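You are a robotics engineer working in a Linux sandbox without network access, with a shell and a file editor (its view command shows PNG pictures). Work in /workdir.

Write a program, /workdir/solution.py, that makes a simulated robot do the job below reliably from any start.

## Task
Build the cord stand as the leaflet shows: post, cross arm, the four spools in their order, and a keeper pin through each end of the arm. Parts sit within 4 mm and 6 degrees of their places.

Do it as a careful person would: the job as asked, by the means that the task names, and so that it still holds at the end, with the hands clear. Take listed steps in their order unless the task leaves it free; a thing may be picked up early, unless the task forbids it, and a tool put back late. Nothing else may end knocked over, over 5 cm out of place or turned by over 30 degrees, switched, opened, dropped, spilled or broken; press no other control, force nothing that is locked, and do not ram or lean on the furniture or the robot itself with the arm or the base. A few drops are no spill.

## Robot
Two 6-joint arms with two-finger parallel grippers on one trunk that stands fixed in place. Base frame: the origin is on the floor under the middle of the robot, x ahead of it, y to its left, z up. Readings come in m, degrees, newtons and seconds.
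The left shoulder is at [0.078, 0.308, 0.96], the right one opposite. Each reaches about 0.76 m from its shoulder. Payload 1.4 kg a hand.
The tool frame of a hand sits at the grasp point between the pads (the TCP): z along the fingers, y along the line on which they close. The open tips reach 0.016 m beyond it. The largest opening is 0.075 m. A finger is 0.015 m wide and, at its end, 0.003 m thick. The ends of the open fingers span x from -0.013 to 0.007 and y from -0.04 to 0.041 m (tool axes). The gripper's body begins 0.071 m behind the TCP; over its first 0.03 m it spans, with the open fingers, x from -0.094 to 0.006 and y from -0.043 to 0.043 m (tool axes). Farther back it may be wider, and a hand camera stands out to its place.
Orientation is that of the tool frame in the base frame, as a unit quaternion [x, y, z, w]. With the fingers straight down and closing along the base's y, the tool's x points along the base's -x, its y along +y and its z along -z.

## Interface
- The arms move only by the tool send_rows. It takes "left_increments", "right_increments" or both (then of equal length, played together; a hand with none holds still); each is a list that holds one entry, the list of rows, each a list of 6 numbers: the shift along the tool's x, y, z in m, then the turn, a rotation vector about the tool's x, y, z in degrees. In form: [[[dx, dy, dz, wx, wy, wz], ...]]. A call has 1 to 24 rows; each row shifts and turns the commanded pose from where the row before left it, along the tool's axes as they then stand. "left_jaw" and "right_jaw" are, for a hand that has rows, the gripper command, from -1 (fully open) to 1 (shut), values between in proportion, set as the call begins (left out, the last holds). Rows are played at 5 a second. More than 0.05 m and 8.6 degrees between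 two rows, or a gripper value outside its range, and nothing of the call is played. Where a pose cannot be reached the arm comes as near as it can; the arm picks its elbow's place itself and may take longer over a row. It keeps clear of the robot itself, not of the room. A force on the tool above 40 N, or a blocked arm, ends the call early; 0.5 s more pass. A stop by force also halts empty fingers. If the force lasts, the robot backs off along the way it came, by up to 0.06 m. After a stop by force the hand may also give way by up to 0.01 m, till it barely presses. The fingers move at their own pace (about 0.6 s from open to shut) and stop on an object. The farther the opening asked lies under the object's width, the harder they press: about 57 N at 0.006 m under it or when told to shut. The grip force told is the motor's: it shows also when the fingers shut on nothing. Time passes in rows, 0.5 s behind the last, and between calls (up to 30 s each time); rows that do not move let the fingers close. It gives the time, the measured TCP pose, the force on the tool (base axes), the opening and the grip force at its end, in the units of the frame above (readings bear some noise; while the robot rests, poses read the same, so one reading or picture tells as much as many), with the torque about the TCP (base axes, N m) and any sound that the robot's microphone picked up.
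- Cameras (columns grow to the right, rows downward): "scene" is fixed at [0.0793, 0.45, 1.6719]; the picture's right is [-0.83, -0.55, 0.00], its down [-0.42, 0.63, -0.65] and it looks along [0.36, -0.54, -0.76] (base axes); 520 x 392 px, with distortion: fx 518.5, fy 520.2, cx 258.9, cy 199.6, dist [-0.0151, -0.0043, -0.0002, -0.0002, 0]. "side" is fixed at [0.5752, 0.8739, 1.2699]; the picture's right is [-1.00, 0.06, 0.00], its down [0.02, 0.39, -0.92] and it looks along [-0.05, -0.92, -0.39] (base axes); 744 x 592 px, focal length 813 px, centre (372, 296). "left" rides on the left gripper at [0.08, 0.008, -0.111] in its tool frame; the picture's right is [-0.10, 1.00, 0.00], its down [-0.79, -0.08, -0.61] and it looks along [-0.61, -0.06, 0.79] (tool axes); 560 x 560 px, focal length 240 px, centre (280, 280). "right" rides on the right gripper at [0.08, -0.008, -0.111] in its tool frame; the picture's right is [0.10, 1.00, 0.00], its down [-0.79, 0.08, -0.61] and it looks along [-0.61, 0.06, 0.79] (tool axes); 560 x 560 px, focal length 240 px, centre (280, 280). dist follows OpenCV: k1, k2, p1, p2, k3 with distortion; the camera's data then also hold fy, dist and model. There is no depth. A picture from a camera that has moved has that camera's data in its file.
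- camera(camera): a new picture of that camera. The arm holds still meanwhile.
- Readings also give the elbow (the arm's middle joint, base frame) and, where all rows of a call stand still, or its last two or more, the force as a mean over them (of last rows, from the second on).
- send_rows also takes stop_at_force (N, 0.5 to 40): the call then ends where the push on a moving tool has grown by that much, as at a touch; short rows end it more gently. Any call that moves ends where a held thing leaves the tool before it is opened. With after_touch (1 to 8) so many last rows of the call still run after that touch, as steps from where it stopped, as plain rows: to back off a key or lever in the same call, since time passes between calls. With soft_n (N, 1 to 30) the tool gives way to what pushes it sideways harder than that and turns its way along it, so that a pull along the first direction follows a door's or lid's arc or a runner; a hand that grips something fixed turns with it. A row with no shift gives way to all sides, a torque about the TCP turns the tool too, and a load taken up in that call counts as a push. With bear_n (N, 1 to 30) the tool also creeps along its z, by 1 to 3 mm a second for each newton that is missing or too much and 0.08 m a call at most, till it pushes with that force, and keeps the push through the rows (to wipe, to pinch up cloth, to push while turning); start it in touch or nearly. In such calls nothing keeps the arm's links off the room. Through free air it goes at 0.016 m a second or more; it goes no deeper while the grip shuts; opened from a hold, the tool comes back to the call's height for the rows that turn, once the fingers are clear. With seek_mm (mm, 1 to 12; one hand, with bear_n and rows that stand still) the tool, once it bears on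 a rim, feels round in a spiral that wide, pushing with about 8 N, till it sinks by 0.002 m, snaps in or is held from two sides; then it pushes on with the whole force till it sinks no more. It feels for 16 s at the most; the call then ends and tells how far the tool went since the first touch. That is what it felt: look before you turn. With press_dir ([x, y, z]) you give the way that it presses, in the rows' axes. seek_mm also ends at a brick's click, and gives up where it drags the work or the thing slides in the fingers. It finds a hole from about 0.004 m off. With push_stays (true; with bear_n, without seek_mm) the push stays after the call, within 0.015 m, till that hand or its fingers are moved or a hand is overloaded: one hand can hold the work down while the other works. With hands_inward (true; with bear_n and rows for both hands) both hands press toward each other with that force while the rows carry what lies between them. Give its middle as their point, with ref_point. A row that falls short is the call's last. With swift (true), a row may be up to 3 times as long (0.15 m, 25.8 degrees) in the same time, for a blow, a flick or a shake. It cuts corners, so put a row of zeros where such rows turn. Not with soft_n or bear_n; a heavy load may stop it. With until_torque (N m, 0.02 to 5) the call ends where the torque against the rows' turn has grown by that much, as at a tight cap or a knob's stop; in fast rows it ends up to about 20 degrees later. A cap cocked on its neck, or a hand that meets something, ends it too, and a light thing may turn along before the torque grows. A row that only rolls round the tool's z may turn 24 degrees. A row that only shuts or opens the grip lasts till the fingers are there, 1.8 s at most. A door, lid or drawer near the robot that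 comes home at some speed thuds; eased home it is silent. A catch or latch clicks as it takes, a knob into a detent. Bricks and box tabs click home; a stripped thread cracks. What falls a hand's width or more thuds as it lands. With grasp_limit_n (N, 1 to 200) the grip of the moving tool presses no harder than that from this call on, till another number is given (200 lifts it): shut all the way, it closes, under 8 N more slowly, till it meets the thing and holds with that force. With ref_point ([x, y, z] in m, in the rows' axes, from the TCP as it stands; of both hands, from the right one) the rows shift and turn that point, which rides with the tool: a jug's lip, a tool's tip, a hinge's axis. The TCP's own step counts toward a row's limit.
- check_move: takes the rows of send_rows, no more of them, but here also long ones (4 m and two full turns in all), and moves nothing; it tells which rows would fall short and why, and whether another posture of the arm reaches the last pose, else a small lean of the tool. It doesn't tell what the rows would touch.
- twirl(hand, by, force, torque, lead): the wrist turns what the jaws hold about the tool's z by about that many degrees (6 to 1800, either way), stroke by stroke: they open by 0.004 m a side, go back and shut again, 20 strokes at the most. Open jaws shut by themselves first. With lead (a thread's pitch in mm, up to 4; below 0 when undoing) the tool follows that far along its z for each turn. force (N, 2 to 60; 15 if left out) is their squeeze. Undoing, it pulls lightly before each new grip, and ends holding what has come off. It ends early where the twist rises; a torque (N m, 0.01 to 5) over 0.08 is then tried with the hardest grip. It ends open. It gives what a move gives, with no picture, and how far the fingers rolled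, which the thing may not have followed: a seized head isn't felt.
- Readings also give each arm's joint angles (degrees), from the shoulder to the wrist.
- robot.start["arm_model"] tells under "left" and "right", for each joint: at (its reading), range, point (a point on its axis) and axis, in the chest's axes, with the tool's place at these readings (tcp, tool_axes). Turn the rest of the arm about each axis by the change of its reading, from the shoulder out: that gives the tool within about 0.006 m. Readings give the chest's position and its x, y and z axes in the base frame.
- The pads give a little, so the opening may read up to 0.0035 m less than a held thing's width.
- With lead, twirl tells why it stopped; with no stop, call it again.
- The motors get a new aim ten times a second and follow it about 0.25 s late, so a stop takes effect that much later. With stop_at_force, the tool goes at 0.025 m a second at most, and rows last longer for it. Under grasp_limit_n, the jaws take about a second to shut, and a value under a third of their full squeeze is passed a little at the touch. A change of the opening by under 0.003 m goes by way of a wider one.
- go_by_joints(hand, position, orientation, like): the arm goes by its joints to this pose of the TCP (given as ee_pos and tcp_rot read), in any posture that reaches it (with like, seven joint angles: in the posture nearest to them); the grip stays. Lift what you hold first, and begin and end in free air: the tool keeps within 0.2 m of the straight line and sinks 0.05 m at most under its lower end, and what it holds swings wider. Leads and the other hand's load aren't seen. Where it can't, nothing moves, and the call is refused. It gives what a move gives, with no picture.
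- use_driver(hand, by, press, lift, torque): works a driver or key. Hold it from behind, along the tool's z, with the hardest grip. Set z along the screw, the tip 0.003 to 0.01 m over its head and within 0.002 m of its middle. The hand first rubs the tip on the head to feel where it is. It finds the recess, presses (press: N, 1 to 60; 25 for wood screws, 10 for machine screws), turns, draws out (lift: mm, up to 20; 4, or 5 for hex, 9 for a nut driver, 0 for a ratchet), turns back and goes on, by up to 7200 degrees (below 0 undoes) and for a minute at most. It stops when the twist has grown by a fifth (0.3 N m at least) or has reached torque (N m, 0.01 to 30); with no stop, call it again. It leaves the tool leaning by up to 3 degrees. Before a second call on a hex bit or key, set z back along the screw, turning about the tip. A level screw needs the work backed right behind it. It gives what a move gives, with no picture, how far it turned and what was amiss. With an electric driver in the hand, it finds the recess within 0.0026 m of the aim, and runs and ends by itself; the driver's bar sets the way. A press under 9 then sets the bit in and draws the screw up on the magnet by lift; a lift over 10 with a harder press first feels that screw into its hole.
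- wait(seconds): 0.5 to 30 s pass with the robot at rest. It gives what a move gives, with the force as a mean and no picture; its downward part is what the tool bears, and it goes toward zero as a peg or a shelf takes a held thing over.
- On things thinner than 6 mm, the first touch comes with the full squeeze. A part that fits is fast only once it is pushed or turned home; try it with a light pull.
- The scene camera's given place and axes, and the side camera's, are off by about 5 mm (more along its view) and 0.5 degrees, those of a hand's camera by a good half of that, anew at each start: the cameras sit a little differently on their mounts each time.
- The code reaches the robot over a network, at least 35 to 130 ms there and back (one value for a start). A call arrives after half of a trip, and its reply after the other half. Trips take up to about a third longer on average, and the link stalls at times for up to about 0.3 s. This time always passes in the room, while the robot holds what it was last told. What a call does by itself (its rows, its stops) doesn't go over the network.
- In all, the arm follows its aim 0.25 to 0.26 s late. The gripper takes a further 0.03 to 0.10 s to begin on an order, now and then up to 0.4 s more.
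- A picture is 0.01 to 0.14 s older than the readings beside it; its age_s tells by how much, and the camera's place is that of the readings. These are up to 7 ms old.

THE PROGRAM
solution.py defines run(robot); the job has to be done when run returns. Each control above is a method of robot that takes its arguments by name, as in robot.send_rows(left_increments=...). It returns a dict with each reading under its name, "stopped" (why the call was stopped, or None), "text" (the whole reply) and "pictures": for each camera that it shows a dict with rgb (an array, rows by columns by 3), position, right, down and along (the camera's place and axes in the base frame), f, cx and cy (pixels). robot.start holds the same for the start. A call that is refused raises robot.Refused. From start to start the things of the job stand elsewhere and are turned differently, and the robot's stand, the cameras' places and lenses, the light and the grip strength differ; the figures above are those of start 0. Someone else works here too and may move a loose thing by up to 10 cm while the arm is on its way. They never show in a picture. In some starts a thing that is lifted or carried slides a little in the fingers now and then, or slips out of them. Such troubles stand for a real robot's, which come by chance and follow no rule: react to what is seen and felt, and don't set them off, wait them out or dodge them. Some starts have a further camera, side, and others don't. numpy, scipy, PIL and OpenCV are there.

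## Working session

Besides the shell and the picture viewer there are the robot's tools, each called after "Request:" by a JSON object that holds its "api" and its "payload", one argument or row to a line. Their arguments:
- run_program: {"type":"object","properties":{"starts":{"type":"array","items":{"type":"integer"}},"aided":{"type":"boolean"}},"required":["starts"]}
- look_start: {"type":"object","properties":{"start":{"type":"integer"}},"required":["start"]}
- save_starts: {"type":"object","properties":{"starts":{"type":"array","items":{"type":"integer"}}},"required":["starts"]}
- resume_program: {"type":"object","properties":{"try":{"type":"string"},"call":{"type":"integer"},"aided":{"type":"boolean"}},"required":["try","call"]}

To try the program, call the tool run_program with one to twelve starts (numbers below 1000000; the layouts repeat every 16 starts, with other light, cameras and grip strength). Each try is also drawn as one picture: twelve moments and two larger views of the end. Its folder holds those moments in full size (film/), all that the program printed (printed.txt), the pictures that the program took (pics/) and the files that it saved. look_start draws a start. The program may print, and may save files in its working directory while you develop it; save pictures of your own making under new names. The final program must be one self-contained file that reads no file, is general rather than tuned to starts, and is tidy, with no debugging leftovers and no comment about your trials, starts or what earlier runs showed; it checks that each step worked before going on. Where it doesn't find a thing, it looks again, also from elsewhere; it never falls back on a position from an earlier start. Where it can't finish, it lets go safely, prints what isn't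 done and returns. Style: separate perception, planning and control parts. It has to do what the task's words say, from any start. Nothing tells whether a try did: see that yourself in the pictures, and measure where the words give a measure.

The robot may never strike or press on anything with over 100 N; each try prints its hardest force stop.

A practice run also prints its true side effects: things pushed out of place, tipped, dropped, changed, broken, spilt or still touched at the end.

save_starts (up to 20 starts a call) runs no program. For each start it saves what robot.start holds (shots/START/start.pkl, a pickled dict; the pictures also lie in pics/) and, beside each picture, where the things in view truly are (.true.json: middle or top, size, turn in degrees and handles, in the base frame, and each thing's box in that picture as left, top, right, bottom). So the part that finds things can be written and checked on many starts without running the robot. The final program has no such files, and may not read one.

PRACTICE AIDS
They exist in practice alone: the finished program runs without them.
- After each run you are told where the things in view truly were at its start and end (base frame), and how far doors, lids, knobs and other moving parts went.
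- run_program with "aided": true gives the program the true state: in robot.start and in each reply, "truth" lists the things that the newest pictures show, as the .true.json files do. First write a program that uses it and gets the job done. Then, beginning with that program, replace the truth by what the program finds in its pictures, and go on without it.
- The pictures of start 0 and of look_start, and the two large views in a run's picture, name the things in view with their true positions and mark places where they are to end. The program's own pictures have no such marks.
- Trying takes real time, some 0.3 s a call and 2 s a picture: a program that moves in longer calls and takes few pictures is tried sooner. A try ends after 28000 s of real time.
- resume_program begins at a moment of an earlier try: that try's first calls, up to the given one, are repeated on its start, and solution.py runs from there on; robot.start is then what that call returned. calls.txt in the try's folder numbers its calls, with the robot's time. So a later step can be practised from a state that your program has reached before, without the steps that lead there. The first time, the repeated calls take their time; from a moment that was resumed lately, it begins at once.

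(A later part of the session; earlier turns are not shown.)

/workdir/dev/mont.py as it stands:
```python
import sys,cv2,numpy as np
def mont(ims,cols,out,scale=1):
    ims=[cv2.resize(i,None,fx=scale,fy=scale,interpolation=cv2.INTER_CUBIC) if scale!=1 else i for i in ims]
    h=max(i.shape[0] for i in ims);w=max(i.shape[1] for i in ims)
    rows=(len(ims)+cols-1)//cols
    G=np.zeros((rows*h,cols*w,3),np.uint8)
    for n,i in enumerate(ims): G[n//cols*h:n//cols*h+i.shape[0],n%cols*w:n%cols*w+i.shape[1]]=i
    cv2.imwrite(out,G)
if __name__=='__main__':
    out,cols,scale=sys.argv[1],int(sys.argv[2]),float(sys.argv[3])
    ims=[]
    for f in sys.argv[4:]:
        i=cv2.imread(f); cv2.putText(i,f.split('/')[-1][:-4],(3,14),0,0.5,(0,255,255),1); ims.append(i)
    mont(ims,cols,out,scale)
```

```bash
cd /workdir && sed -n 400,671p src/g_plan.py; cat src/h_arm.py
```

```text
    def _guess(self, place, obstacles):
        """For each hand, grip and twin: the cost by reach and by room at the gripping pose alone."""
        tools = place @ self.part.kind.twins @ self.grips.T[:, None]
        costs = np.full((len(self.bodies),) + tools.shape[:2], np.inf)
        some = tools[..., 2, 2] < 0.35
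        for hand, body in enumerate(self.bodies):
            costs[hand][some] = strain(body.model.margin(body.model.ik(tools[some])))
            costs[hand] += self.planner.wariness(body, tools)
        for width in np.unique(self.grips.width):
            some = (costs.min(0) < np.inf) & (self.grips.width == width)[:, None]
            if some.any():
                fingers = np.vstack([FINGER_SHAPES[k].corners + k * (width / 2 + 2.5 * MM) * EY for k in (1, -1)])
                tight = clearances(apply(tools[some], fingers), obstacles, FLOOR_EASE, 5 * MM) < GRAZE - self.ease
                tight |= clearances(apply(tools[some], HAND_CORNERS), obstacles, 1.0, 10 * MM) < 8 * MM - 2 * self.ease
                costs[:, some] += np.where(tight, np.inf, 0)
        return costs

    def _add_resting_places(self):
        places = self.planner.resting_places(self.part, self.obstacles[2])
        floors = self.planner.world.furniture()
        self.costs = np.stack(list(self.costs) + [self._guess(T, floors) for T in places])
        self.places += places

    def _work_out(self, place, hand, grip, twin):
        node = Node(self.places[place] @ self.part.kind.twins[twin], None, self.part.shape)
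        space = Space(self.bodies[hand], self.obstacles[min(place, 2)], self.ease)
        arguments = space, node.T @ self.grips.T[grip], self.grips.width[grip], node
        visit = visit_seat(*arguments, self.seat) if place == 1 else visit_rest(*arguments)
        self.visits[place, hand, grip, twin] = visit
        self.costs[place, hand, grip, twin] += visit.cost
        return visit.cost

    def cost_to_take(self):
        """The least cost of taking the part from where it lies, whatever is to follow."""
        while True:
            costs = self.costs[0] + self.grips.cost[:, None]
            key = (0, *np.unravel_index(costs.argmin(), costs.shape))
            if key in self.visits or costs.min() == np.inf:
                return costs.min()
            self._work_out(*key)

    def _cheapest(self, stops):
        """The cost of the best way by present costs, and its visits as (place, hand, grip, twin)."""
        least = self.costs.min(3).reshape(len(self.places), -1)
        carry = np.tile(self.grips.cost, len(self.bodies))
        ahead, choices = least[1] + carry, []
        for _ in range(stops):
            onward = least[2:] + ahead
            through = least[2:] + onward.min(1, keepdims=True)
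            choices.append((through.argmin(0), onward.argmin(1)))
            ahead = through.min(0) + carry + self.STOP_COST
        holds, route = [(least[0] + ahead).argmin()], [0]
        for where, onward in reversed(choices):
            route.append(2 + where[holds[-1]])
            holds.append(onward[route[-1] - 2])
        route.append(1)
        keys = [(place, *divmod(hold, len(self.grips.cost)))
                for k, hold in enumerate(holds) for place in route[k:k + 2]]
        return (least[0] + ahead).min(), [(*key, self.costs[key].argmin()) for key in keys]

    def first_leg(self, stops=(0, 1, 2)):
        """The first leg of the best way with one of these numbers of stops, or None."""
        best, bound = None, np.inf
        for count in stops:
            if bound <= self.STOP_COST * count + 0.5 or self.costs[:2].min((1, 2, 3)).max() == np.inf:
                break
            if count and len(self.places) == 2:
                self._add_resting_places()
            for _ in range(1500 if len(self.places) > 2 or not count else 0):
                total, keys = self._cheapest(count)
                fresh = sorted((key for key in keys if key not in self.visits), key=lambda key: key[0] > 1)
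                if total >= bound:
                    break
                if not fresh:
                    best, bound = self._leg(*keys[:2], total), total
                    break
                for key in fresh:
                    if self._work_out(*key) > 0.5:
                        break
        return best

    def _leg(self, take, give, cost):
        twins = self.part.kind.twins
        place, hand, grip, twin = give
        return Leg(self.bodies[hand], self.grips.width[grip], self.visits[take], self.visits[give],
                   self.places[0] @ twins[take[3]], self.places[place] @ twins[twin], place == 1, cost)


class Planner:
    """Chooses hands, grips, resting places and viewpoints."""

    # Ways to watch an insertion: the distance, how far aside it shows in the picture, and the price of that.
    WATCHING = ((0.21, 0, 0), (0.26, 0, 0.5), (0.33, 0, 1.2), (0.26, 0.6, 2.5), (0.26, -0.6, 2.5),
                (0.33, 0.6, 3.2), (0.33, -0.6, 3.2), (0.42, 0, 4), (0.42, 0.6, 4.5), (0.42, -0.6, 4.5))

    def __init__(self, world, bodies):
        self.world, self.bodies, self.seats = world, bodies, leaflet_seats(world)
        self.grips = {part.kind.name: Grips(part.kind) for part in world.parts[:3] + world.pins[:1]}
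        self.setbacks = {body: [] for body in bodies.values()}

    @contextlib.contextmanager
    def trying(self, body, visit):
        """If something goes wrong within this, the visit and those like it cost more from then on."""
        try:
            yield
        except Trouble as trouble:
            self.setbacks[body].append((visit.tool, 0.6 if isinstance(trouble, Changed) else 2.5))
            raise

    def wariness(self, body, tools):
        """The cost of tool poses for being like those at which something went wrong."""
        return sum(cost * np.exp(-(norm(tools[..., 3] - T[:, 3]) / 0.03) ** 2
                                 - ((tools - T)[..., :3] ** 2).sum((-1, -2)) / 2 / (25 * DEG) ** 2)
                   for T, cost in self.setbacks[body])

    def obstacles(self, *but):
        """What stands on and around the table."""
        things = [thing for thing in self.world.things(*but) if thing not in self.world.with_state("held")]
        return things + [TRUNK, self.world.wall] + [self.world.leaflet] * (self.world.leaflet is not None)

    def space(self, body):
        """The room that is there just now, with the other arm where it stands."""
        other = self.other(body)
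        return Space(body, self.obstacles() + other.berth(other.q) + [other.held] * (other.held is not None))

    def path(self, body, goal):
        """Postures that lead an arm to a goal, clear of everything; None if there is no way."""
        if np.isnan(goal).any():
            return None
        search = PathSearch(self.space(body), goal)
        path = search.overhead()
        note("   roundabout") if path is None else None
        return search.roundabout() if path is None else path

    def parking(self, body):
        """The tool's pose for an arm that is out of the way, beside the board."""
        sign, wall = SIDES[body.side], self.world.board.T[1, 3] - BOARD_TO_WALL * MM
        return shift(0.28, max(0.49 * sign, wall + 0.17), 1.0) @ turn(2, 15 * sign) @ turn(1, 180)

    def other(self, body):
        return next(b for b in self.bodies.values() if b is not body)

    @contextlib.contextmanager
    def _foreseeing(self, seat):
        """Within this, the stand is built up to a seat. Gives the obstacles as they are at present."""
        saved = [(part, part.T, part.parent, part.state) for part in self.world.parts]
        present = {thing: thing for thing in self.obstacles()}
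        for earlier in self.seats[:self.seats.index(seat)]:
            part = earlier.parts[0]
            if len(earlier.parts) == 1 and part.state == "loose":
                present[part] = Node(part.T, None, part.shape)
                part.T, part.parent, part.state = earlier.T, earlier.base, "built"
        try:
            yield present
        finally:
            for part, *before in saved:
                part.T, part.parent, part.state = before

    def way(self, part, seat, stops=(0, 1, 2)):
        """The next leg for a part whose turn it is, or None."""
        obstacles = self.obstacles(part)
        return WaySearch(self, part, seat, obstacles, obstacles).first_leg(stops)

    def seat_for(self, part):
        return next(seat for seat in self.seats if part in seat.parts and seat.tenant() is None)

    def way_aside(self, part):
        """A leg to a resting place for a part whose turn is yet to come, or None."""
        seat = self.seat_for(part)
        with self._foreseeing(seat) as present:
            now = [node for thing, node in present.items() if thing is not part]
            return WaySearch(self, part, seat, now, self.obstacles(part)).first_leg((1, 2))

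    def best_moved_before(self, part, seat):
        """Whether a part is hard to take in its turn, and easier before this seat is filled than ever after."""
        own, costs = self.seat_for(part), []
        for stage in reversed(self.seats[self.seats.index(seat):self.seats.index(own) + 1]):
            with self._foreseeing(stage):
                costs.append(WaySearch(self, part, own, *[self.obstacles(part)] * 2).cost_to_take())
            if costs[0] < 3.2:
                return False
        note("   ease", part.name, np.array(costs))
        return costs[-1] < min(costs[0] - 1.5, min(costs[:-1], default=0) - 0.2)

    def stroke(self, part):
        """How shut fingertips can roll a spool nearer that lies far out; None if they can't."""
        centre, axis = part.centre(), part.T[:3, 2]
        if part not in self.world.spools or abs(axis[2]) > 0.3:
            return None
        options, obstacles = [], self.obstacles(part)
        for body in self.bodies.values():
            outward = (centre - body.chain.base) * (1, 1, 0)
            stroke = Stroke(body, centre, axis, unit(outward))
            rolled = apply(moved(part.T, stroke.roll + 2 * MM * EZ), part.shape.probes)
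            if norm(outward) > 0.6 and clearance(rolled, obstacles) > 0:
                options.append((stroke.choose_posture(Space(body, obstacles)), stroke))
        cost, stroke = min(options, key=lambda option: option[0], default=(np.inf, None))
        return stroke if cost < np.inf else None

    def resting_places(self, part, obstacles):
        """Free, level places on the board and the poses in which the part can be left there."""
        world, random, places = self.world, np.random.default_rng(3), []
        others = [thing for thing in obstacles if thing not in (world.table, world.board)]
        choices = list(itertools.product((-0.09, -0.03, 0.03, 0.085), np.arange(-0.30, 0.31, 0.04),
                                         part.kind.rests[:part.kind.steady], range(0, 360, 30)))
        random.shuffle(choices)
        for x, y, rest, yaw in sorted(choices, key=lambda c: abs(c[1]) * random.uniform()):
            T = world.board.T @ shift(x, y) @ turn(2, yaw) @ rest.T
            points = apply(T, part.shape.probes)
            wider = points + 8 * MM * unit(points - points.mean(0))
            if np.abs(world.ground(wider) - world.board.T[2, 3]).max() < 1 * MM:
                T = world.set_down(T, part.shape)
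                if clearance(apply(T, part.shape.probes), others) > 24 * MM:
                    places.append(T)
            if len(places) == 60:
                break
        return places

    def viewpoint(self, body, points, distance, dislike, keep_off=(), limit=np.inf, aside=0.0):
        """A posture from which the hand's camera sees some points, and its cost; (None, inf) if there is none.

        dislike gives the costs of lines of sight, which have to stay under the limit. keep_off are
        further obstacles, which hide nothing. aside is how far right of the picture's middle the points
        are to show, in focal lengths.
        """
        aim = unit(body.mount[:3, :3] @ (aside, -0.33, 1))
        tools = pose(spin(2, np.arange(0, 360, 15)[:, None, None] * DEG)
                     @ spin(1, np.arange(102, 226, 12)[:, None] * DEG)
                     @ spin(2, np.arange(-90, 91, 30) * DEG)).reshape(-1, 4, 4)
        sights = tools[:, :3, :3] @ aim
        eyes = np.mean(points, 0) - distance * sights
        q = body.model.ik(moved(tools, eyes - apply(tools, body.mount[:3, 3])))
        costs = strain(body.model.margin(q)) + dislike(sights) + 0.15 * np.nan_to_num(norm(q - body.q))
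        screens = self.obstacles() + self.other(body).pieces()
        space = Space(body, self.space(body).obstacles + list(keep_off))
        no_path = []
        for k in np.argsort(costs)[:400]:
            if costs[k] >= limit or len(no_path) > 2:
                break
            to = points - eyes[k]
            if (all(norm(q[k] - tried) > 0.7 for tried in no_path)
                    and (cast(screens, eyes[k], unit(to))[0] > norm(to) - 0.012).all()
                    and space.room(q[k]) > 10 * MM):
                if PathSearch(self.space(body), q[k]).overhead() is not None:
                    return q[k], costs[k]
                no_path.append(q[k])
        return None, np.inf

    def watchpoint(self, body, holder, postures, points, axis):
        """Where a free hand can watch an insertion across the sight of the holder, who takes these postures.

        The plain board or table should lie behind what is watched.
        """
        own = unit(np.cross(axis, points[0] - holder.eye.world()[:3, 3]))
        swept = [piece for q in postures for piece in holder.berth(q)]
        board = self.world.board.T

        def dislike(sights):
            behind = points[0] + sights * (points[0, 2] - board[2, 3]) / np.maximum(-sights[:, 2:], 0.01)
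            beyond = np.abs(apply(inv(board), behind)[:, :2]) - np.array(BOARD_HALF) * MM
            return (5 * (1 - norm(np.cross(own, np.cross(axis, sights)))) + 2 * (sights[:, 2] + 0.55) ** 2
                    + np.clip(beyond.max(1) / 0.08, 0, 1.2))

        best, least = None, np.inf
        for distance, aside, price in self.WATCHING:
            if least > price + 0.5:
                q, cost = self.viewpoint(body, points, distance, dislike, swept, least - price, aside)
                best, least = (best, least) if q is None else (q, cost + price)
                note("   watch from", distance, aside, cost) if q is not None and price > 2 else None
        note("   watch cost", least)
        return best


# ============================================================================
# CONTROL
# ============================================================================

class Arm:
    """Drives one arm. Its joints are soft and stick, so the command leads them by their friction."""

    # Per joint: a constant, and a part that grows with the torque of the arm's weight.
    FRICTION = np.array([[0.44, 0.30, 0.57, 0.53, 0.65, 0.59], [0, 0.15, 0.08, 0.46, 0.25, 0]]) * DEG
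    DROOP = np.array([[0, 0.04, -0.15, -0.07, 0.02, 0], [0, -0.05, 0, -0.26, -0.67, -0.45]]) * DEG
    STIFFNESS = np.array([80.0, 80, 80, 10, 10, 10])
    STILL = np.array([0.04, 0.04, 0.05, 0.09, 0.11, 0.2]) * DEG
    FAST, SLOW = 0.030, 0.008

    def __init__(self, robot, body, bodies):
        self.robot, self.body, self.bodies = robot, body, bodies
        self.learned, self.command = np.zeros((2, 6)), None

    def _lead(self, q):
        """How far the command has to lead each joint when that turns backward, and forward."""
        torque = self.body.chain.weight_torque(q)
        friction = self.FRICTION[0] + self.FRICTION[1] * np.abs(torque)
        return self.DROOP[0] + self.DROOP[1] * torque + np.outer([-1, 1], friction) + self.learned

    def _read(self, reply):
        for body in self.bodies.values():
            body.read(reply)

    def _anchor(self):
        """Rows count from the commanded pose, so set that to a known one where the arm stands."""
        T = self.body.chain.fk(self.body.motors + self._lead(self.body.q).mean(0))
        try:
            self._read(self.robot.go_by_joints(hand=self.body.side, position=T[:3, 3].tolist(),
                                               orientation=Rotation.from_matrix(T[:3, :3]).as_quat().tolist()))
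        except self.robot.Refused:
            pass
        self.command = T

    def _send(self, poses, **options):
        """Command these poses one after another; Trouble if the robot stops or falls short."""
        side, rows, last = self.body.side, [], self.command
        for T in poses:
            x = gap(last, T)
            count = int(max(norm(x[:3]) / 0.047, norm(x[3:]) / (8.2 * DEG))) + 1
            between = nudge(last, np.linspace(0, 1, count + 1)[:, None] * x)
            rows += (gap(between[:-1], between[1:]) / np.repeat([1, DEG], 3)).tolist()
            last = T
        for first in range(0, len(rows), 24):
            self.command = None
            try:
                reply = self.robot.send_rows(**{side + "_increments": [rows[first:first + 24]]}, **options)
            except self.robot.Refused as refusal:
                raise Trouble(f"a move of the {side} arm was refused: {refusal}") from refusal
            self._read(reply)
            if "commanded pose is now the measured one" in f"{reply['stopped']} {reply['text']}":
                raise Blocked(reply["stopped"] or f"the {side} arm was blocked")
            if reply["stopped"] or "out of reach" in reply["text"]:
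                raise Trouble(f"the {side} arm was stopped: {reply['stopped'] or 'out of reach'}")
        self.command = last

    def follow(self, path, pace=FAST, push=None, touching=False):
        """Go through true joint angles at a pace (m a row), slowly near both ends.

        push is a force and the point of the tool frame at which the hand is to exert it.
        """
        body = self.body
        if self.command is None:
            self._anchor()
        path = np.vstack([body.q, path])
        if np.isnan(path).any():
            raise Trouble("a pose is out of reach")
        steps = gap(body.chain.fk(path[:-1]), body.chain.fk(path[1:]))
        length = np.r_[0, np.cumsum(np.maximum(norm(steps[:, :3]), 0.28 * norm(steps[:, 3:])) + 1e-9)]
        along = np.linspace(0, length[-1], 200)
        rows = np.cumsum(along[1] / np.minimum(pace, self.SLOW + 0.4 * np.minimum(along, along[::-1])))
        marks = np.interp(np.linspace(0, rows[-1], int(rows[-1]) + 2)[1:], rows, along)
        at, way, commands = body.q.copy(), np.zeros(6), []
        for q in np.stack([np.interp(marks, length, column) for column in path.T], 1):
            moves = np.abs(q - at) > self.STILL
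            way[moves], at[moves] = np.sign(q - at)[moves], q[moves]
            aim = at - body.model.bend(body.torque(at), np.where(way == 0, body.slack, way))
            torque = -body.load_torque(at)
            if push is not None:
                torque += push[0] @ body.chain.jacobian(at, push[1])[:3]
            lead = self._lead(at)
            middle = aim + lead.mean(0) + torque / self.STIFFNESS
            commands.append(middle + way * (lead[1] - lead[0]) / 2)
        before = body.motors
        self._send(body.chain.fk(np.array(commands + commands[-1:] * 3 + [middle])))
        if not touching and push is None:
            self._learn(aim - body.motors, way, np.abs(body.motors - before) < self.STILL)

    def _learn(self, short, way, stuck):
        """Adapt the lead to how far each joint fell short; more than friction explains calls for a new anchor."""
        if np.abs(short).max() > 1.6 * DEG:
            self.learned, self.command = np.zeros((2, 6)), None
            note("ANCHOR", short / DEG)
            return
        gain = np.where(stuck, 0.8, np.where(np.abs(short) > 0.4 * DEG, 0.5, 0.2))
        change = np.array([way < 0, way > 0]) * gain * np.clip(short, -0.7 * DEG, 0.7 * DEG)
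        self.learned = np.clip(0.93 * self.learned + change, -0.9 * DEG, 0.9 * DEG)

    def straight(self, T, pace=SLOW, **options):
        self.follow(self.body.model.ik(line(self.body.tool.T, T)[1:]), pace, **options)

    def reach(self, T, within, point=ORIGIN, free=ORIGIN, tries=4):
        """Go straight to a pose and correct till a point of the tool is there. Along free, less care is taken."""
        for _ in range(tries):
            miss = apply(self.body.tool.T, point) - apply(T, point)
            miss -= 0.7 * free * (miss @ free)
            if norm(miss) < within and norm(gap(self.body.tool.T, T)[3:]) < 1.2 * DEG:
                return
            self.straight(T)

    def jaws(self, opening):
        """Open the fingers so far, or shut them for 0."""
        if self.command is None:
            self._anchor()
        jaw = float(np.clip(1 - 2 * opening / WIDEST, -1, 1))
        self._send([self.command] * 4, **{self.body.side + "_jaw": jaw}, grasp_limit_n=200)
```

```bash
cd /workdir && cat dev/snap.py dev/ov.py dev/tail.py dev/job.py | head -200; grep -n "" runs/025_start133/notes.txt | sed -n '1,400p' | grep -E "fetch|deliver|TROUBLE|miss|entered" | tail -30
```

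```text
import sys; sys.path.insert(0,'/workdir/dev')
from sol import *
import ov
from mont import mont
np.set_printoptions(precision=2,suppress=True,linewidth=200)
SHAPES=[FINGER_SHAPES[1],FINGER_SHAPES[-1],*LINKS,PALM,CAMERA]
class Log:
    def __init__(s,run):
        s.pics,s.snaps,n={}, [],0
        for a,b,c in ov.stream(run):
            if a=='camera': n+=1; s.pics[n]=dict(c['pictures'][b['camera']],name=b['camera'],truth=c.get('truth'))
            elif a=='snap': c['n']=b; s.snaps.append(c)
        s.W=World()
    def load(s,d):
        W=s.W; W.board.T=d['board']; W.foot.T,W.foot.cov=d['foot'][1:]
        for p,(state,Tw,T,cov) in zip(W.parts,d['parts']):
            p.state,p.T,p.cov=state,T,cov; p.parent=None if np.allclose(Tw,T) else Node(Tw@inv(T))
        V=[]
        for n,eye,t0,robot in d['views']:
            pic=dict(s.pics[n],rgb=cv2.imdecode(s.pics[n]['rgb'],1)); v=View(pic,Node(eye),[Node(T,None,SHAPES[k]) for T,k in robot]); v.tones+=t0-v.tones[0,0]; v.number=n; V.append(v)
        return W,V,W.parts[d['part']]
    def get(s,n,name,k=0): return s.load([d for d in s.snaps if d['n']==n and name in s.W.parts[d['part']].name][k])
def picture(view,sets,at,r,size=560,label=''):
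    c=view.project(at)[0]; sc=size/(2*r)
    M=np.array([[sc,0,size/2-c[0]*sc],[0,sc,size/2-c[1]*sc]]); im=cv2.warpAffine(np.uint8(np.clip(view.rgb,0,255))[...,::-1].copy(),M,(size,size),flags=cv2.INTER_CUBIC)
    f=lambda p: np.int32((np.clip(p,-999,2000)*sc+M[:,2])*16)
    for e in sets:
        if e.view is view:
            for a,b,t,x in zip(view.project(apply(e.thing.world(),e.points))[0],e.found,e.trust,e.residuals()):
                col=(0,255,0) if t>.2 and abs(x)<1 else (0,0,255) if t>.2 else (255,0,255)
                if t>.2 and abs(x)>=1: cv2.line(im,f(a),f(b),col,1,cv2.LINE_AA,4)
                cv2.circle(im,f(a),14,col,-1,cv2.LINE_AA,4)
    cv2.putText(im,f'{view.number} {label}',(4,16),0,.55,(0,255,255),1); return im
def edges(view,things,scene):
    S=[Edges(view,t,scene) for t in things]
    for e in S: e.search(np.ones(len(e.points)))
    return S
def pair(L,n,name,k=-1):
    """both views with the holder's tool as a shared node"""
    W,V,p=L.get(n,name,k); own=V[0]; tool=Node(own.robot[-1].T,cov=spread(2,2,2,.5,.5,.5))
    own.eye.hang_on(tool); F=own.robot[-3:-1]
    for f in F+[own.robot[-1]]: f.hang_on(tool)
    if p.state=='held': p.hang_on(tool)
    if len(V)>1: V[1].robot[:2]=F; V[1].eye.cov=spread(2,2,2,.5,.5,.5)
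    return W,V,p,tool,F
"""ov.py RUN n[,x,y,r] ... -> v/ov.png : pictures with the last fitted edges"""
import sys,pickle,cv2,numpy as np,glob
sys.path.insert(0,'/workdir/dev')
from mont import mont
def stream(run):
    f=open(glob.glob(f'/workdir/runs/{run}*')[0]+'/log.pkl','rb')
    while True:
        try: yield pickle.load(f)
        except Exception: return
def load(run):
    pics,ov,n={}, {},0
    for a,b,c in stream(run):
        if a=='camera': n+=1; pics[n]=c['pictures'][b['camera']]; pics[n]['name']=b['camera']
        elif a=='overlay': ov[b]=c
    return pics,ov
def draw(p,sets,scale,plain=False):
    im=cv2.resize(cv2.imdecode(p['rgb'],1)[...,::-1].copy(),None,fx=scale,fy=scale,interpolation=cv2.INTER_CUBIC)
    for P,F,Tr,R in ([] if plain else sets):
        for a,b,t,x in zip(P,F,Tr,R):
            a=np.int32(((np.clip(a,-999,2000)+.5)*scale-.5)*16); b=np.int32(((b+.5)*scale-.5)*16)
            col=(0,255,0) if t>.2 and abs(x)<1 else (0,0,255) if t>.2 else (255,0,255)
            if t>.2 and abs(x)>=1: cv2.line(im,a,b,col,1,cv2.LINE_AA,4)
            cv2.circle(im,a,12,col,-1,cv2.LINE_AA,4)
    return im
if __name__=='__main__':
    pics,ov=load(sys.argv[1]); ims=[]; args=[a for a in sys.argv[2:] if a[0]!='-']; size=560 if len(args)>2 else 760
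    if len(args)>6: size=400
    for a in args:
        n,x,y,r=(list(map(int,a.split(',')))+[280,280,280])[:4]; s=size/(2*r)
        im=draw(pics[n],ov.get(n,[]),s,'-p' in sys.argv); im=cv2.copyMakeBorder(im,900,900,900,900,0)
        im=im[900+int((y-r)*s):,900+int((x-r)*s):][:size,:size].copy(); cv2.putText(im,f"{n} {pics[n]['name']}",(4,16),0,.55,(0,255,255),1); ims.append(im)
    mont(ims,min(len(ims),2 if len(ims) in (2,4) else 3 if len(ims)<=6 else 4),'/workdir/v/ov.png')
import time as _time, pickle as _pickle, os as _os, traceback as _tb
np.set_printoptions(precision=1, suppress=True, linewidth=200)
_S = dict(n=0, t0=_time.process_time(), clock=0, calls=0, sets=[], log=None, out=None, truth=None, views={})
def note(*w): print(f"[{_S['calls']:3d} {_S['clock']:4.0f}s p{_S['n']:02d}]", *[round(float(x), 2) if isinstance(x, (float, np.floating)) else x for x in w], flush=True, file=_S['out'])
class _Rec:
    def __init__(s, r): s.r, s.start, s.Refused = r, r.start, r.Refused; _S['log'] = open('log.pkl', 'wb'); s._dump('start', {}, r.start)
    def _dump(s, name, kw, rep):
        d = dict(rep); d['pictures'] = {k: dict(v, rgb=cv2.imencode('.png', v['rgb'])[1]) for k, v in rep.get('pictures', {}).items()}
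        _pickle.dump((name, kw, d), _S['log']); _S['log'].flush()
    def __getattr__(s, name):
        def f(**kw):
            try: rep = getattr(s.r, name)(**kw)
            except s.Refused as e: note('REFUSED', name, e); raise
            _S['calls'] += 1; _S['clock'] = rep.get('clock', _S['clock']); s._dump(name, kw, rep)
            if name == 'camera': _S['n'] += 1; _S['truth'] = rep.get('truth')
            else:
                _flush()
                odd = [l for l in rep['text'].splitlines() if not l.startswith(('left_', 'right_', 'clock', 'chest', 'stops so far', 'stopped in')) and 'joints allow' not in l]
                if rep['stopped'] or odd: note('text', rep['stopped'], ' | '.join(odd)[:300])
            return rep
        return f
def _flush():
    for n, view in _S['views'].values():
        last = {}
        for e, p, r in _S['sets']:
            if e.view is view: last[id(e.thing.shape), id(e.thing) if isinstance(e.thing, Part) else 0] = (p, e.found, e.trust, r)
        _pickle.dump(('overlay', n, list(last.values())), _S['log'])
    _S['sets'], _S['views'] = [], {}
_fit = fit
def fit(views, things, scene, free, *a, **k):
    sets, covs = _fit(views, things, scene, free, *a, **k)
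    if isinstance(things[0], Part) or things[0].parent is not None or len(things) > 1:
        _S['sets'] += [(e, np.float32(e.view.project(apply(e.thing.world(), e.points))[0]), np.float32(e.residuals())) for e in sets]
    _S['last'] = support(sets, *things)
    return sets, covs
_take = Eyes._take
def _take2(s, name): v = _take(s, name); v.number = _S['n']; _S['views'][id(v)] = (_S['n'], v); return v
Eyes._take = _take2
_look = Eyes.look
def _look2(s, name):
    b = s.bodies.get(name); T = b and b.tool.T; v = _look(s, name)
    x = gap(T, b.tool.T) / POSE_UNITS if b else np.zeros(6)
    if v is None or _S['last'][0] < .9 or _S['last'][1] < 500 or norm(x[:3]) > 2.5 or not b: note('look', name, v is not None, np.round(_S['last'][0], 2), int(_S['last'][1]), x)
    return v
Eyes.look = _look2
def _node(n): return (n.world(), n.T, n.cov)
def _snap(eyes, views, part, what):
    W = eyes.world
    d = dict(what=what, board=W.board.T, foot=_node(W.foot), part=W.parts.index(part), parts=[(p.state, *_node(p)) for p in W.parts],
             views=[(v.number, v.eye.world(), v.tones[0, 0].copy(), [(n.world(), _SHAPES.index(n.shape)) for n in v.robot]) for v in views])
    _pickle.dump(('snap', _S['n'], d), _S['log'])
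_SHAPES = [FINGER_SHAPES[1], FINGER_SHAPES[-1], *LINKS, PALM, CAMERA]
_measure = Eyes.measure
def _measure2(s, views, part):
    _snap(s, views, part, 'measure')
    T = part.T; r = _measure(s, views, part); x = gap(T @ pose(p=part.shape.centre), part.T @ pose(p=part.shape.centre)) / POSE_UNITS
    if r is None and part.state != 'loose' or r is not None and (r < .72 or norm(x[:3]) > 1.5 or norm(x[3:]) > 2.5): note('      measure', part.name, part.state, r, int(_S['last'][1]), x)
    return r
Eyes.measure = _measure2
_find = Finder.find
def _find2(s, part, near=None):
    r = _find(s, part, near); note('find', part.name, 'near' if near else '', r, r and apply(inv(s.world.board.T), part.centre()) / MM); return r
Finder.find = _find2
_reach = Arm.reach
def _reach2(s, T, within, point=ORIGIN, *a, **k):
    n = _S['calls']; _reach(s, T, within, point, *a, **k); m = (apply(s.body.tool.T, point) - apply(T, point)) / MM
    if _S['calls'] - n > 3 or norm(m) > 2: note('      reach', _S['calls'] - n, 'calls, miss', m, gap(s.body.tool.T, T)[3:] / DEG)
Arm.reach = _reach2
_jaws = Arm.jaws
def _jaws2(s, *a, **k):
    _jaws(s, *a, **k)
    if not a[0]: note('   jaws', s.body.side, round(s.body.opening / MM, 1))
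Arm.jaws = _jaws2
_send = Arm._send
def _send2(s, poses, **k):
    _pickle.dump(('command', s.body.side, (s.command, np.array(poses), s.learned.copy(), s.body.motors.copy(), s.body.held is not None)), _S['log']); _send(s, poses, **k)
Arm._send = _send2
_run = run
def run(robot):
    _S['out'] = open('notes.txt', 'w')
    try: _run(_Rec(robot))
    except Exception: print(_tb.format_exc())
    _flush(); _S['log'].flush(); note('END cpu', _time.process_time() - _S['t0'])
class _Pick(_pickle.Pickler):
    def persistent_id(s, o):
        if isinstance(o, type) and globals().get(o.__name__) is o and o.__module__ == Node.__module__: return ('name', o.__name__)
        if isinstance(o, _Rec): return ('robot', '')
        if isinstance(o, View): return ('none', '')
        if isinstance(o, ConvexHull): return ('hull', o.points.tolist())
        return None
class _Unpick(_pickle.Unpickler):
    def persistent_load(s, p):
        return globals()[p[1]] if p[0] == 'name' else s.robot if p[0] == 'robot' else ConvexHull(np.array(p[1])) if p[0] == 'hull' else None
def load_job(path, robot=None):
    u = _Unpick(open(path, 'rb')); u.robot = robot; return u.load()
def dump_job(tag):
    import gzip
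    with open(f"job_{_S['calls']}_{tag}.pkl", 'wb') as f: _Pick(f).dump(_S['job'])
_init = Job.__init__
def _init2(s, robot): _init(s, robot); _S['job'] = s
Job.__init__ = _init2
_note = note
def note(*w):
    _note(*w)
    if w[0] == 'TROUBLE' and _S.get('troubles', 0) < 4 and _S.get('lasttrouble') != str(w[1]):
        _S['troubles'] = _S.get('troubles', 0) + 1; _S['lasttrouble'] = str(w[1]); dump_job('t')
import sys,time,numpy as np
g={'__name__':'solution'}
def load_solution(path='/workdir/solution.py'):
    exec(compile(open(path).read(),'solution.py','exec'),g); return g
def upgrade(J):
    """Bring an older dump up to the present code."""
    W,P=J.world,J.planner
    W.wall=g['Node'](np.eye(4),W.board,g['wall_shape']())
    P.grips={p.kind.name:g['Grips'](p.kind) for p in W.parts[:3]+W.pins[:1]}
    if not hasattr(P,'setbacks'): P.setbacks={b:[] for b in P.bodies.values()}
    return J
def renew(J):
    for b in J.planner.bodies.values(): b.place()
    J.planner.setbacks={b:[] for b in J.planner.setbacks}; return J
15:[ 19   38s p09] fetch post right True 0.0 width 22.0 0.0 0.0
17:[ 29   72s p11] deliver post ('right', True, np.float64(0.0))
23:[ 34   83s p13]    miss [ 2.1 -2.2 50.5] [ 1.  -1.2 -0.3] True 0.93 base 
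24:[ 38   90s p13]       reach 4 calls, miss [0.3 0.6 0.1] [ 0.1  0.1 -0.1]
29:[ 40   90s p15]    miss [ 0.9 -0.1 31.9] [-0.  -0.2  0.2] True 0.95 base 
30:[ 41   93s p15] entered [ 1.3 18. ] [-0.5 -0.2 -1. ]
31:[ 43   93s p17]    miss [ 0.9  0.3 17.4] [-0.1  0.   0.1] True 0.93 base 
34:[ 48   99s p19]    miss [ 0.8  0.1 -0.2] [-0.1 -0.   0.1] True 0.92 base 
43:[ 61  130s p22]       reach 4 calls, miss [-1.   0.3 -0.9] [-0.1 -0.1 -0. ]
45:[ 75  154s p25] fetch cross arm right True 1.76 width 12.0 0.0 0.13
47:[ 82  167s p27] deliver cross arm ('right', True, np.float64(0.5))
51:[ 87  179s p29]    miss [-3.1  3.1 33.7] [ 0.4  0.  -0.9] True 0.83 base [-0.1 -0.  -0.1  0.   0.  -0.2]
52:[ 93  189s p29]       reach 6 calls, miss [0.2 0.2 0.1] [-0.   0.1 -0.1]
54:[ 95  189s p31]    miss [-0.1 -0.5 24.1] [0.  0.  0.2] True 0.88 base [ 0.   0.  -0.1  0.  -0.  -0.2]
55:[ 96  192s p31] entered [2.1 7. ] [ 0.2 -0.6 -2.6]
56:[ 98  192s p33]    miss [ 0.5 -0.1  7. ] [ 2.2  0.7 -0.3] True 0.84 base [ 0.4  0.1  0.  -0.2 -1.7 -0.7]
60:[103  198s p35]    miss [-0.3 -1.1  0.9] [-0.7  0.3  0.1] True 0.88 base [-0.1 -0.2  0.  -0.3  0.3 -0.2]
67:[109  211s p37] fetch red spool right True 0.44 width 44.0 0.0 0.11
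70:[121  234s p39] deliver red spool ('right', True, np.float64(0.1))
75:[127  251s p41]    miss [ -0.7   1.1 128.7] [ 0.1 -0.  -0.6] True 0.11 base [-0.5 -0.3  0.3 -0.  -0.2 -0.5]
78:[130  254s p43]    miss [  0.4   1.  110.1] [ 0.1  0.1 -0.1] True 0.12 base [-0.4 -0.3  0.3 -0.  -0.3 -0.3]
81:[132  254s p45]    miss [  0.4   0.8 110.2] [ 0.1  0.1 -0.1] True 0.11 base [-0.4 -0.3  0.2 -0.  -0.3 -0.3]
84:[134  254s p47]    miss [  0.3   0.4 110.3] [ 0.   0.  -0.2] True 0.11 base [-0.5 -0.3  0.2 -0.  -0.2 -0.3]
85:[135  259s p47] entered [  1.6 101.1] [-1.1 -2.2  0.8]
88:[137  259s p49]    miss [ -2.9   3.  102.6] [ 2.  -1.1  1.7] True 0.11 base [-0.4 -0.6  0.5  0.1  1.3  1.7]
91:[140  262s p51]    miss [  0.4  -2.1 110.2] [0.7 0.  0.4] True 0.1 base [-0.4 -0.3  0.2 -0.   0.   0.1]
94:[143  264s p53]    miss [  0.6  -1.  110.2] [0.3 0.1 0.2] True 0.11 base [-0.2 -0.3  0.2 -0.  -0.1  0.4]
97:[145  264s p55]    miss [  0.3  -1.7 110.1] [ 0.1 -0.1 -0. ] True 0.1 base [-0.3 -0.3  0.2 -0.   0.   0.1]
```

```bash
cd /workdir && cat src/d_fit.py
```

```text
# ----------------------------------------------------------------------------
# Fitting shapes to pictures
# ----------------------------------------------------------------------------

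class Node:
    """A rigid frame placed relative to a parent, with the covariance of that placement."""

    def __init__(self, T, parent=None, shape=None, cov=None):
        self.T, self.parent, self.shape, self.cov = T, parent, shape, cov

    def world(self):
        return self.T if self.parent is None else self.parent.world() @ self.T

    def chain(self):
        return [self] + ([] if self.parent is None else self.parent.chain())

    def hang_on(self, parent):
        """Change the parent and stay in place."""
        T = self.world()
        self.parent, self.T = parent, T if parent is None else inv(parent.world()) @ T


def cast(things, origin, rays):
    """Distance, material and index of the thing that each unit ray meets first."""
    depth = np.full(len(rays), np.inf)
    stuff = np.full(len(rays), ANY)
    owner = np.full(len(rays), -1)
    for index, thing in enumerate(things):
        T = thing.world()
        eye = apply(inv(T), origin)
        to = apply(T, thing.shape.centre) - origin
        near = np.flatnonzero(to @ to - (rays @ to) ** 2 < thing.shape.radius ** 2)
        local = rays[near] @ T[:3, :3]
        for solid in thing.shape.solids if len(near) else ():
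            to = solid.centre - eye
            some = np.flatnonzero(to @ to - (local @ to) ** 2 < solid.radius ** 2)
            if len(some):
                t = solid.entry(eye, local[some])
                nearer = t < depth[near[some]]
                hit = near[some[nearer]]
                depth[hit], stuff[hit], owner[hit] = t[nearer], solid.stuff, index
    return depth, stuff, owner


def sample(image, pixels):
    """Bilinear samples of an image at a 2-d array of pixels."""
    pixels = pixels.astype(np.float32)
    return cv2.remap(image, pixels[..., 0], pixels[..., 1], cv2.INTER_LINEAR, borderMode=cv2.BORDER_REPLICATE)


class View:
    """A picture, the node that carries its camera, and the robot's pieces as they then stood."""

    COARSE = 3

    def __init__(self, picture, eye, robot):
        self.eye, self.robot = eye, robot
        self.f = picture["f"]
        self.centre = np.array([picture["cx"], picture["cy"]]) - 0.5
        rgb = picture["rgb"].astype(np.float32)
        if "dist" in picture:
            lens = np.array([[self.f, 0, self.centre[0]], [0, picture["fy"], self.centre[1]], [0, 0, 1]])
            square = lens.copy()
            square[1, 1] = self.f
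            maps = cv2.initUndistortRectifyMap(lens, np.array(picture["dist"], float), None, square,
                                               rgb.shape[1::-1], cv2.CV_32FC1)
            rgb = cv2.remap(rgb, *maps, cv2.INTER_LINEAR, borderMode=cv2.BORDER_REPLICATE)
        self.rgb = rgb
        self.size = np.array(rgb.shape[1::-1])
        log = np.log(cv2.GaussianBlur(rgb, (0, 0), 0.6) + 10)
        self.tones = np.dstack([log.mean(2), log[..., 0] - log[..., 1], log[..., 2] - log[..., 1]])

    def project(self, points):
        """Pixels and depths of world points."""
        T = self.eye.world()
        local = (points - T[:3, 3]) @ T[:3, :3]
        return self.centre + self.f * local[..., :2] / np.maximum(local[..., 2:], 1e-3), local[..., 2]

    def rays(self, pixels):
        """The camera's place and the unit rays through pixels, in the world."""
        T = self.eye.world()
        flat = (pixels - self.centre) / self.f
        return T[:3, 3], unit(np.concatenate([flat, np.ones_like(flat[..., :1])], -1) @ T[:3, :3].T)

    def inside(self, pixels, border=3):
        return ((pixels >= border) & (pixels <= self.size - 1 - border)).all(-1)

    def expect(self, things):
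        """Per pixel: how far off the nearest of these things and of the robot is, and its material."""
        step = self.COARSE
        grid = np.dstack(np.meshgrid(*[np.arange(step // 2, n + step, step) for n in self.size]))
        depth, stuff, _ = cast(things + self.robot, *self.rays(grid.reshape(-1, 2)))
        return [a.reshape(grid.shape[:2]).repeat(step, 0).repeat(step, 1)[:self.size[1], :self.size[0]]
                for a in (depth, stuff)]

    def balance(self, stuff):
        """Take the light's colour and strength out, by where the table and the board are expected."""
        casts, counts = [], []
        for known in (TABLE, BOARD):
            tones = self.tones[::4, ::4][stuff[::4, ::4] == known]
            own, other = (norm((tones - usual_tone(k))[:, 1:]) for k in (known, TABLE + BOARD - known))
            tones = tones[(own < other) & (own < 0.33)]
            if len(tones) > 30:
                casts.append(np.median(tones, 0) - usual_tone(known))
                counts.append(min(len(tones), 600))
        if casts:
            self.tones -= np.average(casts, 0, counts).astype(np.float32)


class Edges:
    """The edge samples of one thing that a view should show, and where it does show them."""

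    def __init__(self, view, thing, scene):
        self.view, self.thing = view, thing
        shape, T = thing.shape, thing.world()
        origin = view.eye.world()[:3, 3]
        sight = unit(apply(inv(T), origin) - shape.points)
        facing1, facing2 = (sight * shape.face1).sum(1), (sight * shape.face2).sum(1)
        keep = ((facing1 > 0) != (facing2 > 0)) | (shape.sharp & (facing1 > 0) & (facing2 > 0))
        keep &= ~shape.marked | (facing1 > 0.25)
        index = np.flatnonzero(keep)
        pixels, depth = view.project(apply(T, shape.points[index]))
        seen = view.inside(pixels) & (depth > 0.03)
        index, pixels = index[seen], pixels[seen]
        points = shape.points[index]
        along = view.project(apply(T, points + 1e-4 * shape.tangents[index]))[0] - pixels
        outward = view.project(apply(T, points + 1e-4 * shape.out[index]))[0] - pixels
        span = norm(along) * shape.lengths[index] / 1e-4
        normals = unit(along[:, ::-1] * [1, -1])
        normals *= np.where((normals * outward).sum(1) < 0, -1, 1)[:, None]
        rays = view.rays(np.vstack([pixels, pixels - 1.2 * normals, pixels + 2.5 * normals]))[1]
        reach, stuff, owner = (a.reshape(3, -1) for a in cast(scene + view.robot, origin, rays))
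        distance = norm(apply(T, points) - origin)
        own, marked = shape.stuff[index], shape.marked[index]
        good = (reach[0] > distance - 1.5 * MM) & (marked | (stuff[2] != own))
        good &= marked | (reach[2] > distance - 4 * MM) & (reach[1] > distance - 20 * MM)
        good &= ~marked | (owner[2] == owner[0]) | (reach[2] > distance)
        self.index, self.points, self.normals = index[good], points[good], normals[good]
        self.inner, self.outer = own[good], stuff[2][good]
        self.weights = np.minimum(span[good], 8) / 8
        self.found = pixels[good]
        self.trust = np.zeros(len(self.index))

    def residuals(self):
        pixels = self.view.project(apply(self.thing.world(), self.points))[0]
        return ((self.found - pixels) * self.normals).sum(1)

    def jacobian(self, free):
        """Motion of the samples across their edges, in pixels per nudge of each free node."""
        eye = self.view.eye.world()
        points = apply(self.thing.world(), self.points)
        local = apply(inv(eye), points)
        z = local[:, 2:]
        pull = np.c_[self.normals, -(self.normals * local[:, :2]).sum(1, keepdims=True) / z]
        pull = (self.view.f / z * pull) @ eye[:3, :3].T
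        J = np.zeros((len(points), 6 * len(free)))
        for i, node in enumerate(free):
            sign = (node in self.thing.chain()) - (node in self.view.eye.chain())
            if sign:
                T = node.world()
                J[:, 6 * i:6 * i + 3] = sign * pull @ T[:3, :3]
                J[:, 6 * i + 3:6 * i + 6] = sign * np.cross(points - T[:3, 3], pull) @ T[:3, :3]
        return J

    def search(self, sigmas):
        """Look across each edge, about as far as its place is uncertain, for the colour step."""
        if not len(self.points):
            return
        view, rows = self.view, np.arange(len(self.points))
        pixels = view.project(apply(self.thing.world(), self.points))[0]
        reach = int(np.clip(2.5 * np.percentile(sigmas, 90), 3, 24)) + 3
        steps = np.arange(-2 * reach, 2 * reach + 1) / 2
        lines = pixels[:, None] + steps[:, None] * self.normals[:, None]
        side = self.normals[:, None, ::-1] * [1, -1]
        colour = (sample(view.rgb, lines - side) + sample(view.rgb, lines) + sample(view.rgb, lines + side)) / 3
        slope = np.zeros(colour.shape[:2])
        slope[:, 2:-2] = norm(colour[:, 4:] - colour[:, :-4] + colour[:, 3:-1] - colour[:, 1:-3])
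        contrast = slope / (colour.mean(2) + 40)
        tones, match = sample(view.tones, lines), np.zeros_like(slope)
        for stuff in np.union1d(self.inner, self.outer):
            sign = (self.inner == stuff).astype(int) - (self.outer == stuff)
            some = np.flatnonzero(sign)
            match[some] += sign[some, None] * colour_odds(tones[some], stuff, shaded=True)
        dark = (self.inner == HOLE) | (self.inner == HAND)
        match[dark] = 8 * (tones[dark, :, :1].mean(1) - tones[dark, :, 0])
        match = np.tanh(match / 3)
        step = np.zeros_like(slope)
        step[:, 5:-5] = (match[:, :-10] + match[:, 2:-8] - match[:, 8:-2] - match[:, 10:]) / 4
        peak = np.zeros(slope.shape, bool)
        peak[:, 5:-5] = (slope[:, 5:-5] >= slope[:, 4:-6]) & (slope[:, 5:-5] > slope[:, 6:-4])
        # Bare metal mirrors its surroundings, so there a plain contrast counts too.
        inner, outer = self.inner[:, None], self.outer[:, None]
        merit = np.where((inner == STEEL) | (outer == STEEL), 0.4 + 0.6 * step, 0.05 + step)
        merit = np.where(np.isin(inner, (STEEL, YELLOW)) & (outer == ANY), 0.4 + 0.6 * np.maximum(step, 0), merit)
        merit = np.clip(merit, 0, 1) * np.clip(contrast / 0.3, 0, 1)
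        score = peak * merit * np.exp(-0.5 * (steps / (1.0 + 1.5 * sigmas[:, None])) ** 2)
        best = np.clip(score.argmax(1), 1, len(steps) - 2)
        before, at, after = slope[rows, best - 1], slope[rows, best], slope[rows, best + 1]
        offset = steps[best] + np.clip(0.25 * (after - before) / (2 * at - before - after + 1e-6), -0.25, 0.25)
        self.found = pixels + offset[:, None] * self.normals
        self.trust = np.where(score[rows, best] > 0.01, merit[rows, best], 0) * view.inside(self.found, 1)

    def tally(self):
        """The length of outline that was found in its place, and that which should have been."""
        found = (np.abs(self.residuals()) < 1.0) & (self.trust > 0.2)
        faint = np.isin(self.inner, (BLACK, HOLE)) & np.isin(self.outer, (ANY, BLACK, HAND, PLATE))
        faint |= (self.inner == BLACK_CORD) & np.isin(self.outer, (BLACK, HAND))
        faint |= (self.inner == STEEL) & np.isin(self.outer, (HAND, PLATE, BLACK, BLACK_CORD))
        return 8 * self.weights @ found, 8 * self.weights @ np.where(faint & ~found, 0.3, 1)


def support(sets, *things):
    """Share of the things' expected outline that was found in its place, and its length in pixels."""
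    found, total = np.sum([(0, 1e-9)] + [edges.tally() for edges in sets if edges.thing in things], 0)
    return found / total, total


EDGE_NOISE = 0.6


def fit(views, things, scene, free, rounds=5, head_start=None):
    """Move the free nodes until the things' outlines meet the views; the nodes' covariances are priors.

    head_start is a better guess for the first node, with its covariance. Returns the edges as
    last matched, and the covariance of each free node after the fit.
    """
    means = [node.T.copy() for node in free]
    prior = block_diag(*[np.linalg.inv(node.cov) for node in free])
    doubt = block_diag(*[node.cov for node in free])
    if head_start is not None:
        free[0].T = head_start[0]
        doubt[:6, :6] = np.linalg.inv(prior[:6, :6] + np.linalg.inv(head_start[1]))
    sets, information = [], prior
    for _ in range(rounds):
        sets = [Edges(view, thing, scene) for view in views for thing in things]
        J = np.vstack([edges.jacobian(free) for edges in sets])
        sigmas = np.sqrt(((J @ doubt) * J).sum(1))
        for edges, part in zip(sets, np.split(sigmas, np.cumsum([len(e.points) for e in sets])[:-1])):
            edges.search(part)
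        weights = np.concatenate([edges.weights * edges.trust for edges in sets]) / EDGE_NOISE ** 2
        for scale in (1.0, 0.5, 0.25, 0.12):
            residuals = np.concatenate([edges.residuals() for edges in sets])
            w = weights / (1 + (residuals / (0.5 + scale * sigmas)) ** 2) ** 2
            information = prior + J.T @ (J * w[:, None])
            back = np.concatenate([gap(node.T, mean) for node, mean in zip(free, means)])
            x = np.linalg.solve(information, J.T @ (w * residuals) + prior @ back)
            for node, part in zip(free, x.reshape(-1, 6)):
                node.T = nudge(node.T, part)
        doubt = 0.2 * doubt + np.linalg.inv(information)
    after = np.linalg.inv(information)
    return sets, [after[6 * i:6 * i + 6, 6 * i:6 * i + 6] for i in range(len(free))]


def climb(score, mean, cov, rounds=6, count=200):
    """Random search that narrows down on the best-scoring vector; returns it and its score."""
    random, best = np.random.default_rng(1), mean
    for _ in range(rounds):
        trials = np.vstack([best, random.multivariate_normal(mean, cov, count, method="eigh")])
        scores = score(trials)
        elite = trials[np.argsort(-scores)[:count // 10]]
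        best, mean, cov = elite[0], elite.mean(0), 0.15 * cov + np.cov(elite.T)
    return best, scores.max()
```

```bash
cd /workdir && python dev/ov.py 025_start133 38 39 40 41 -p && cp v/ov.png v/ov_133.png
```

```text
(no output)
```

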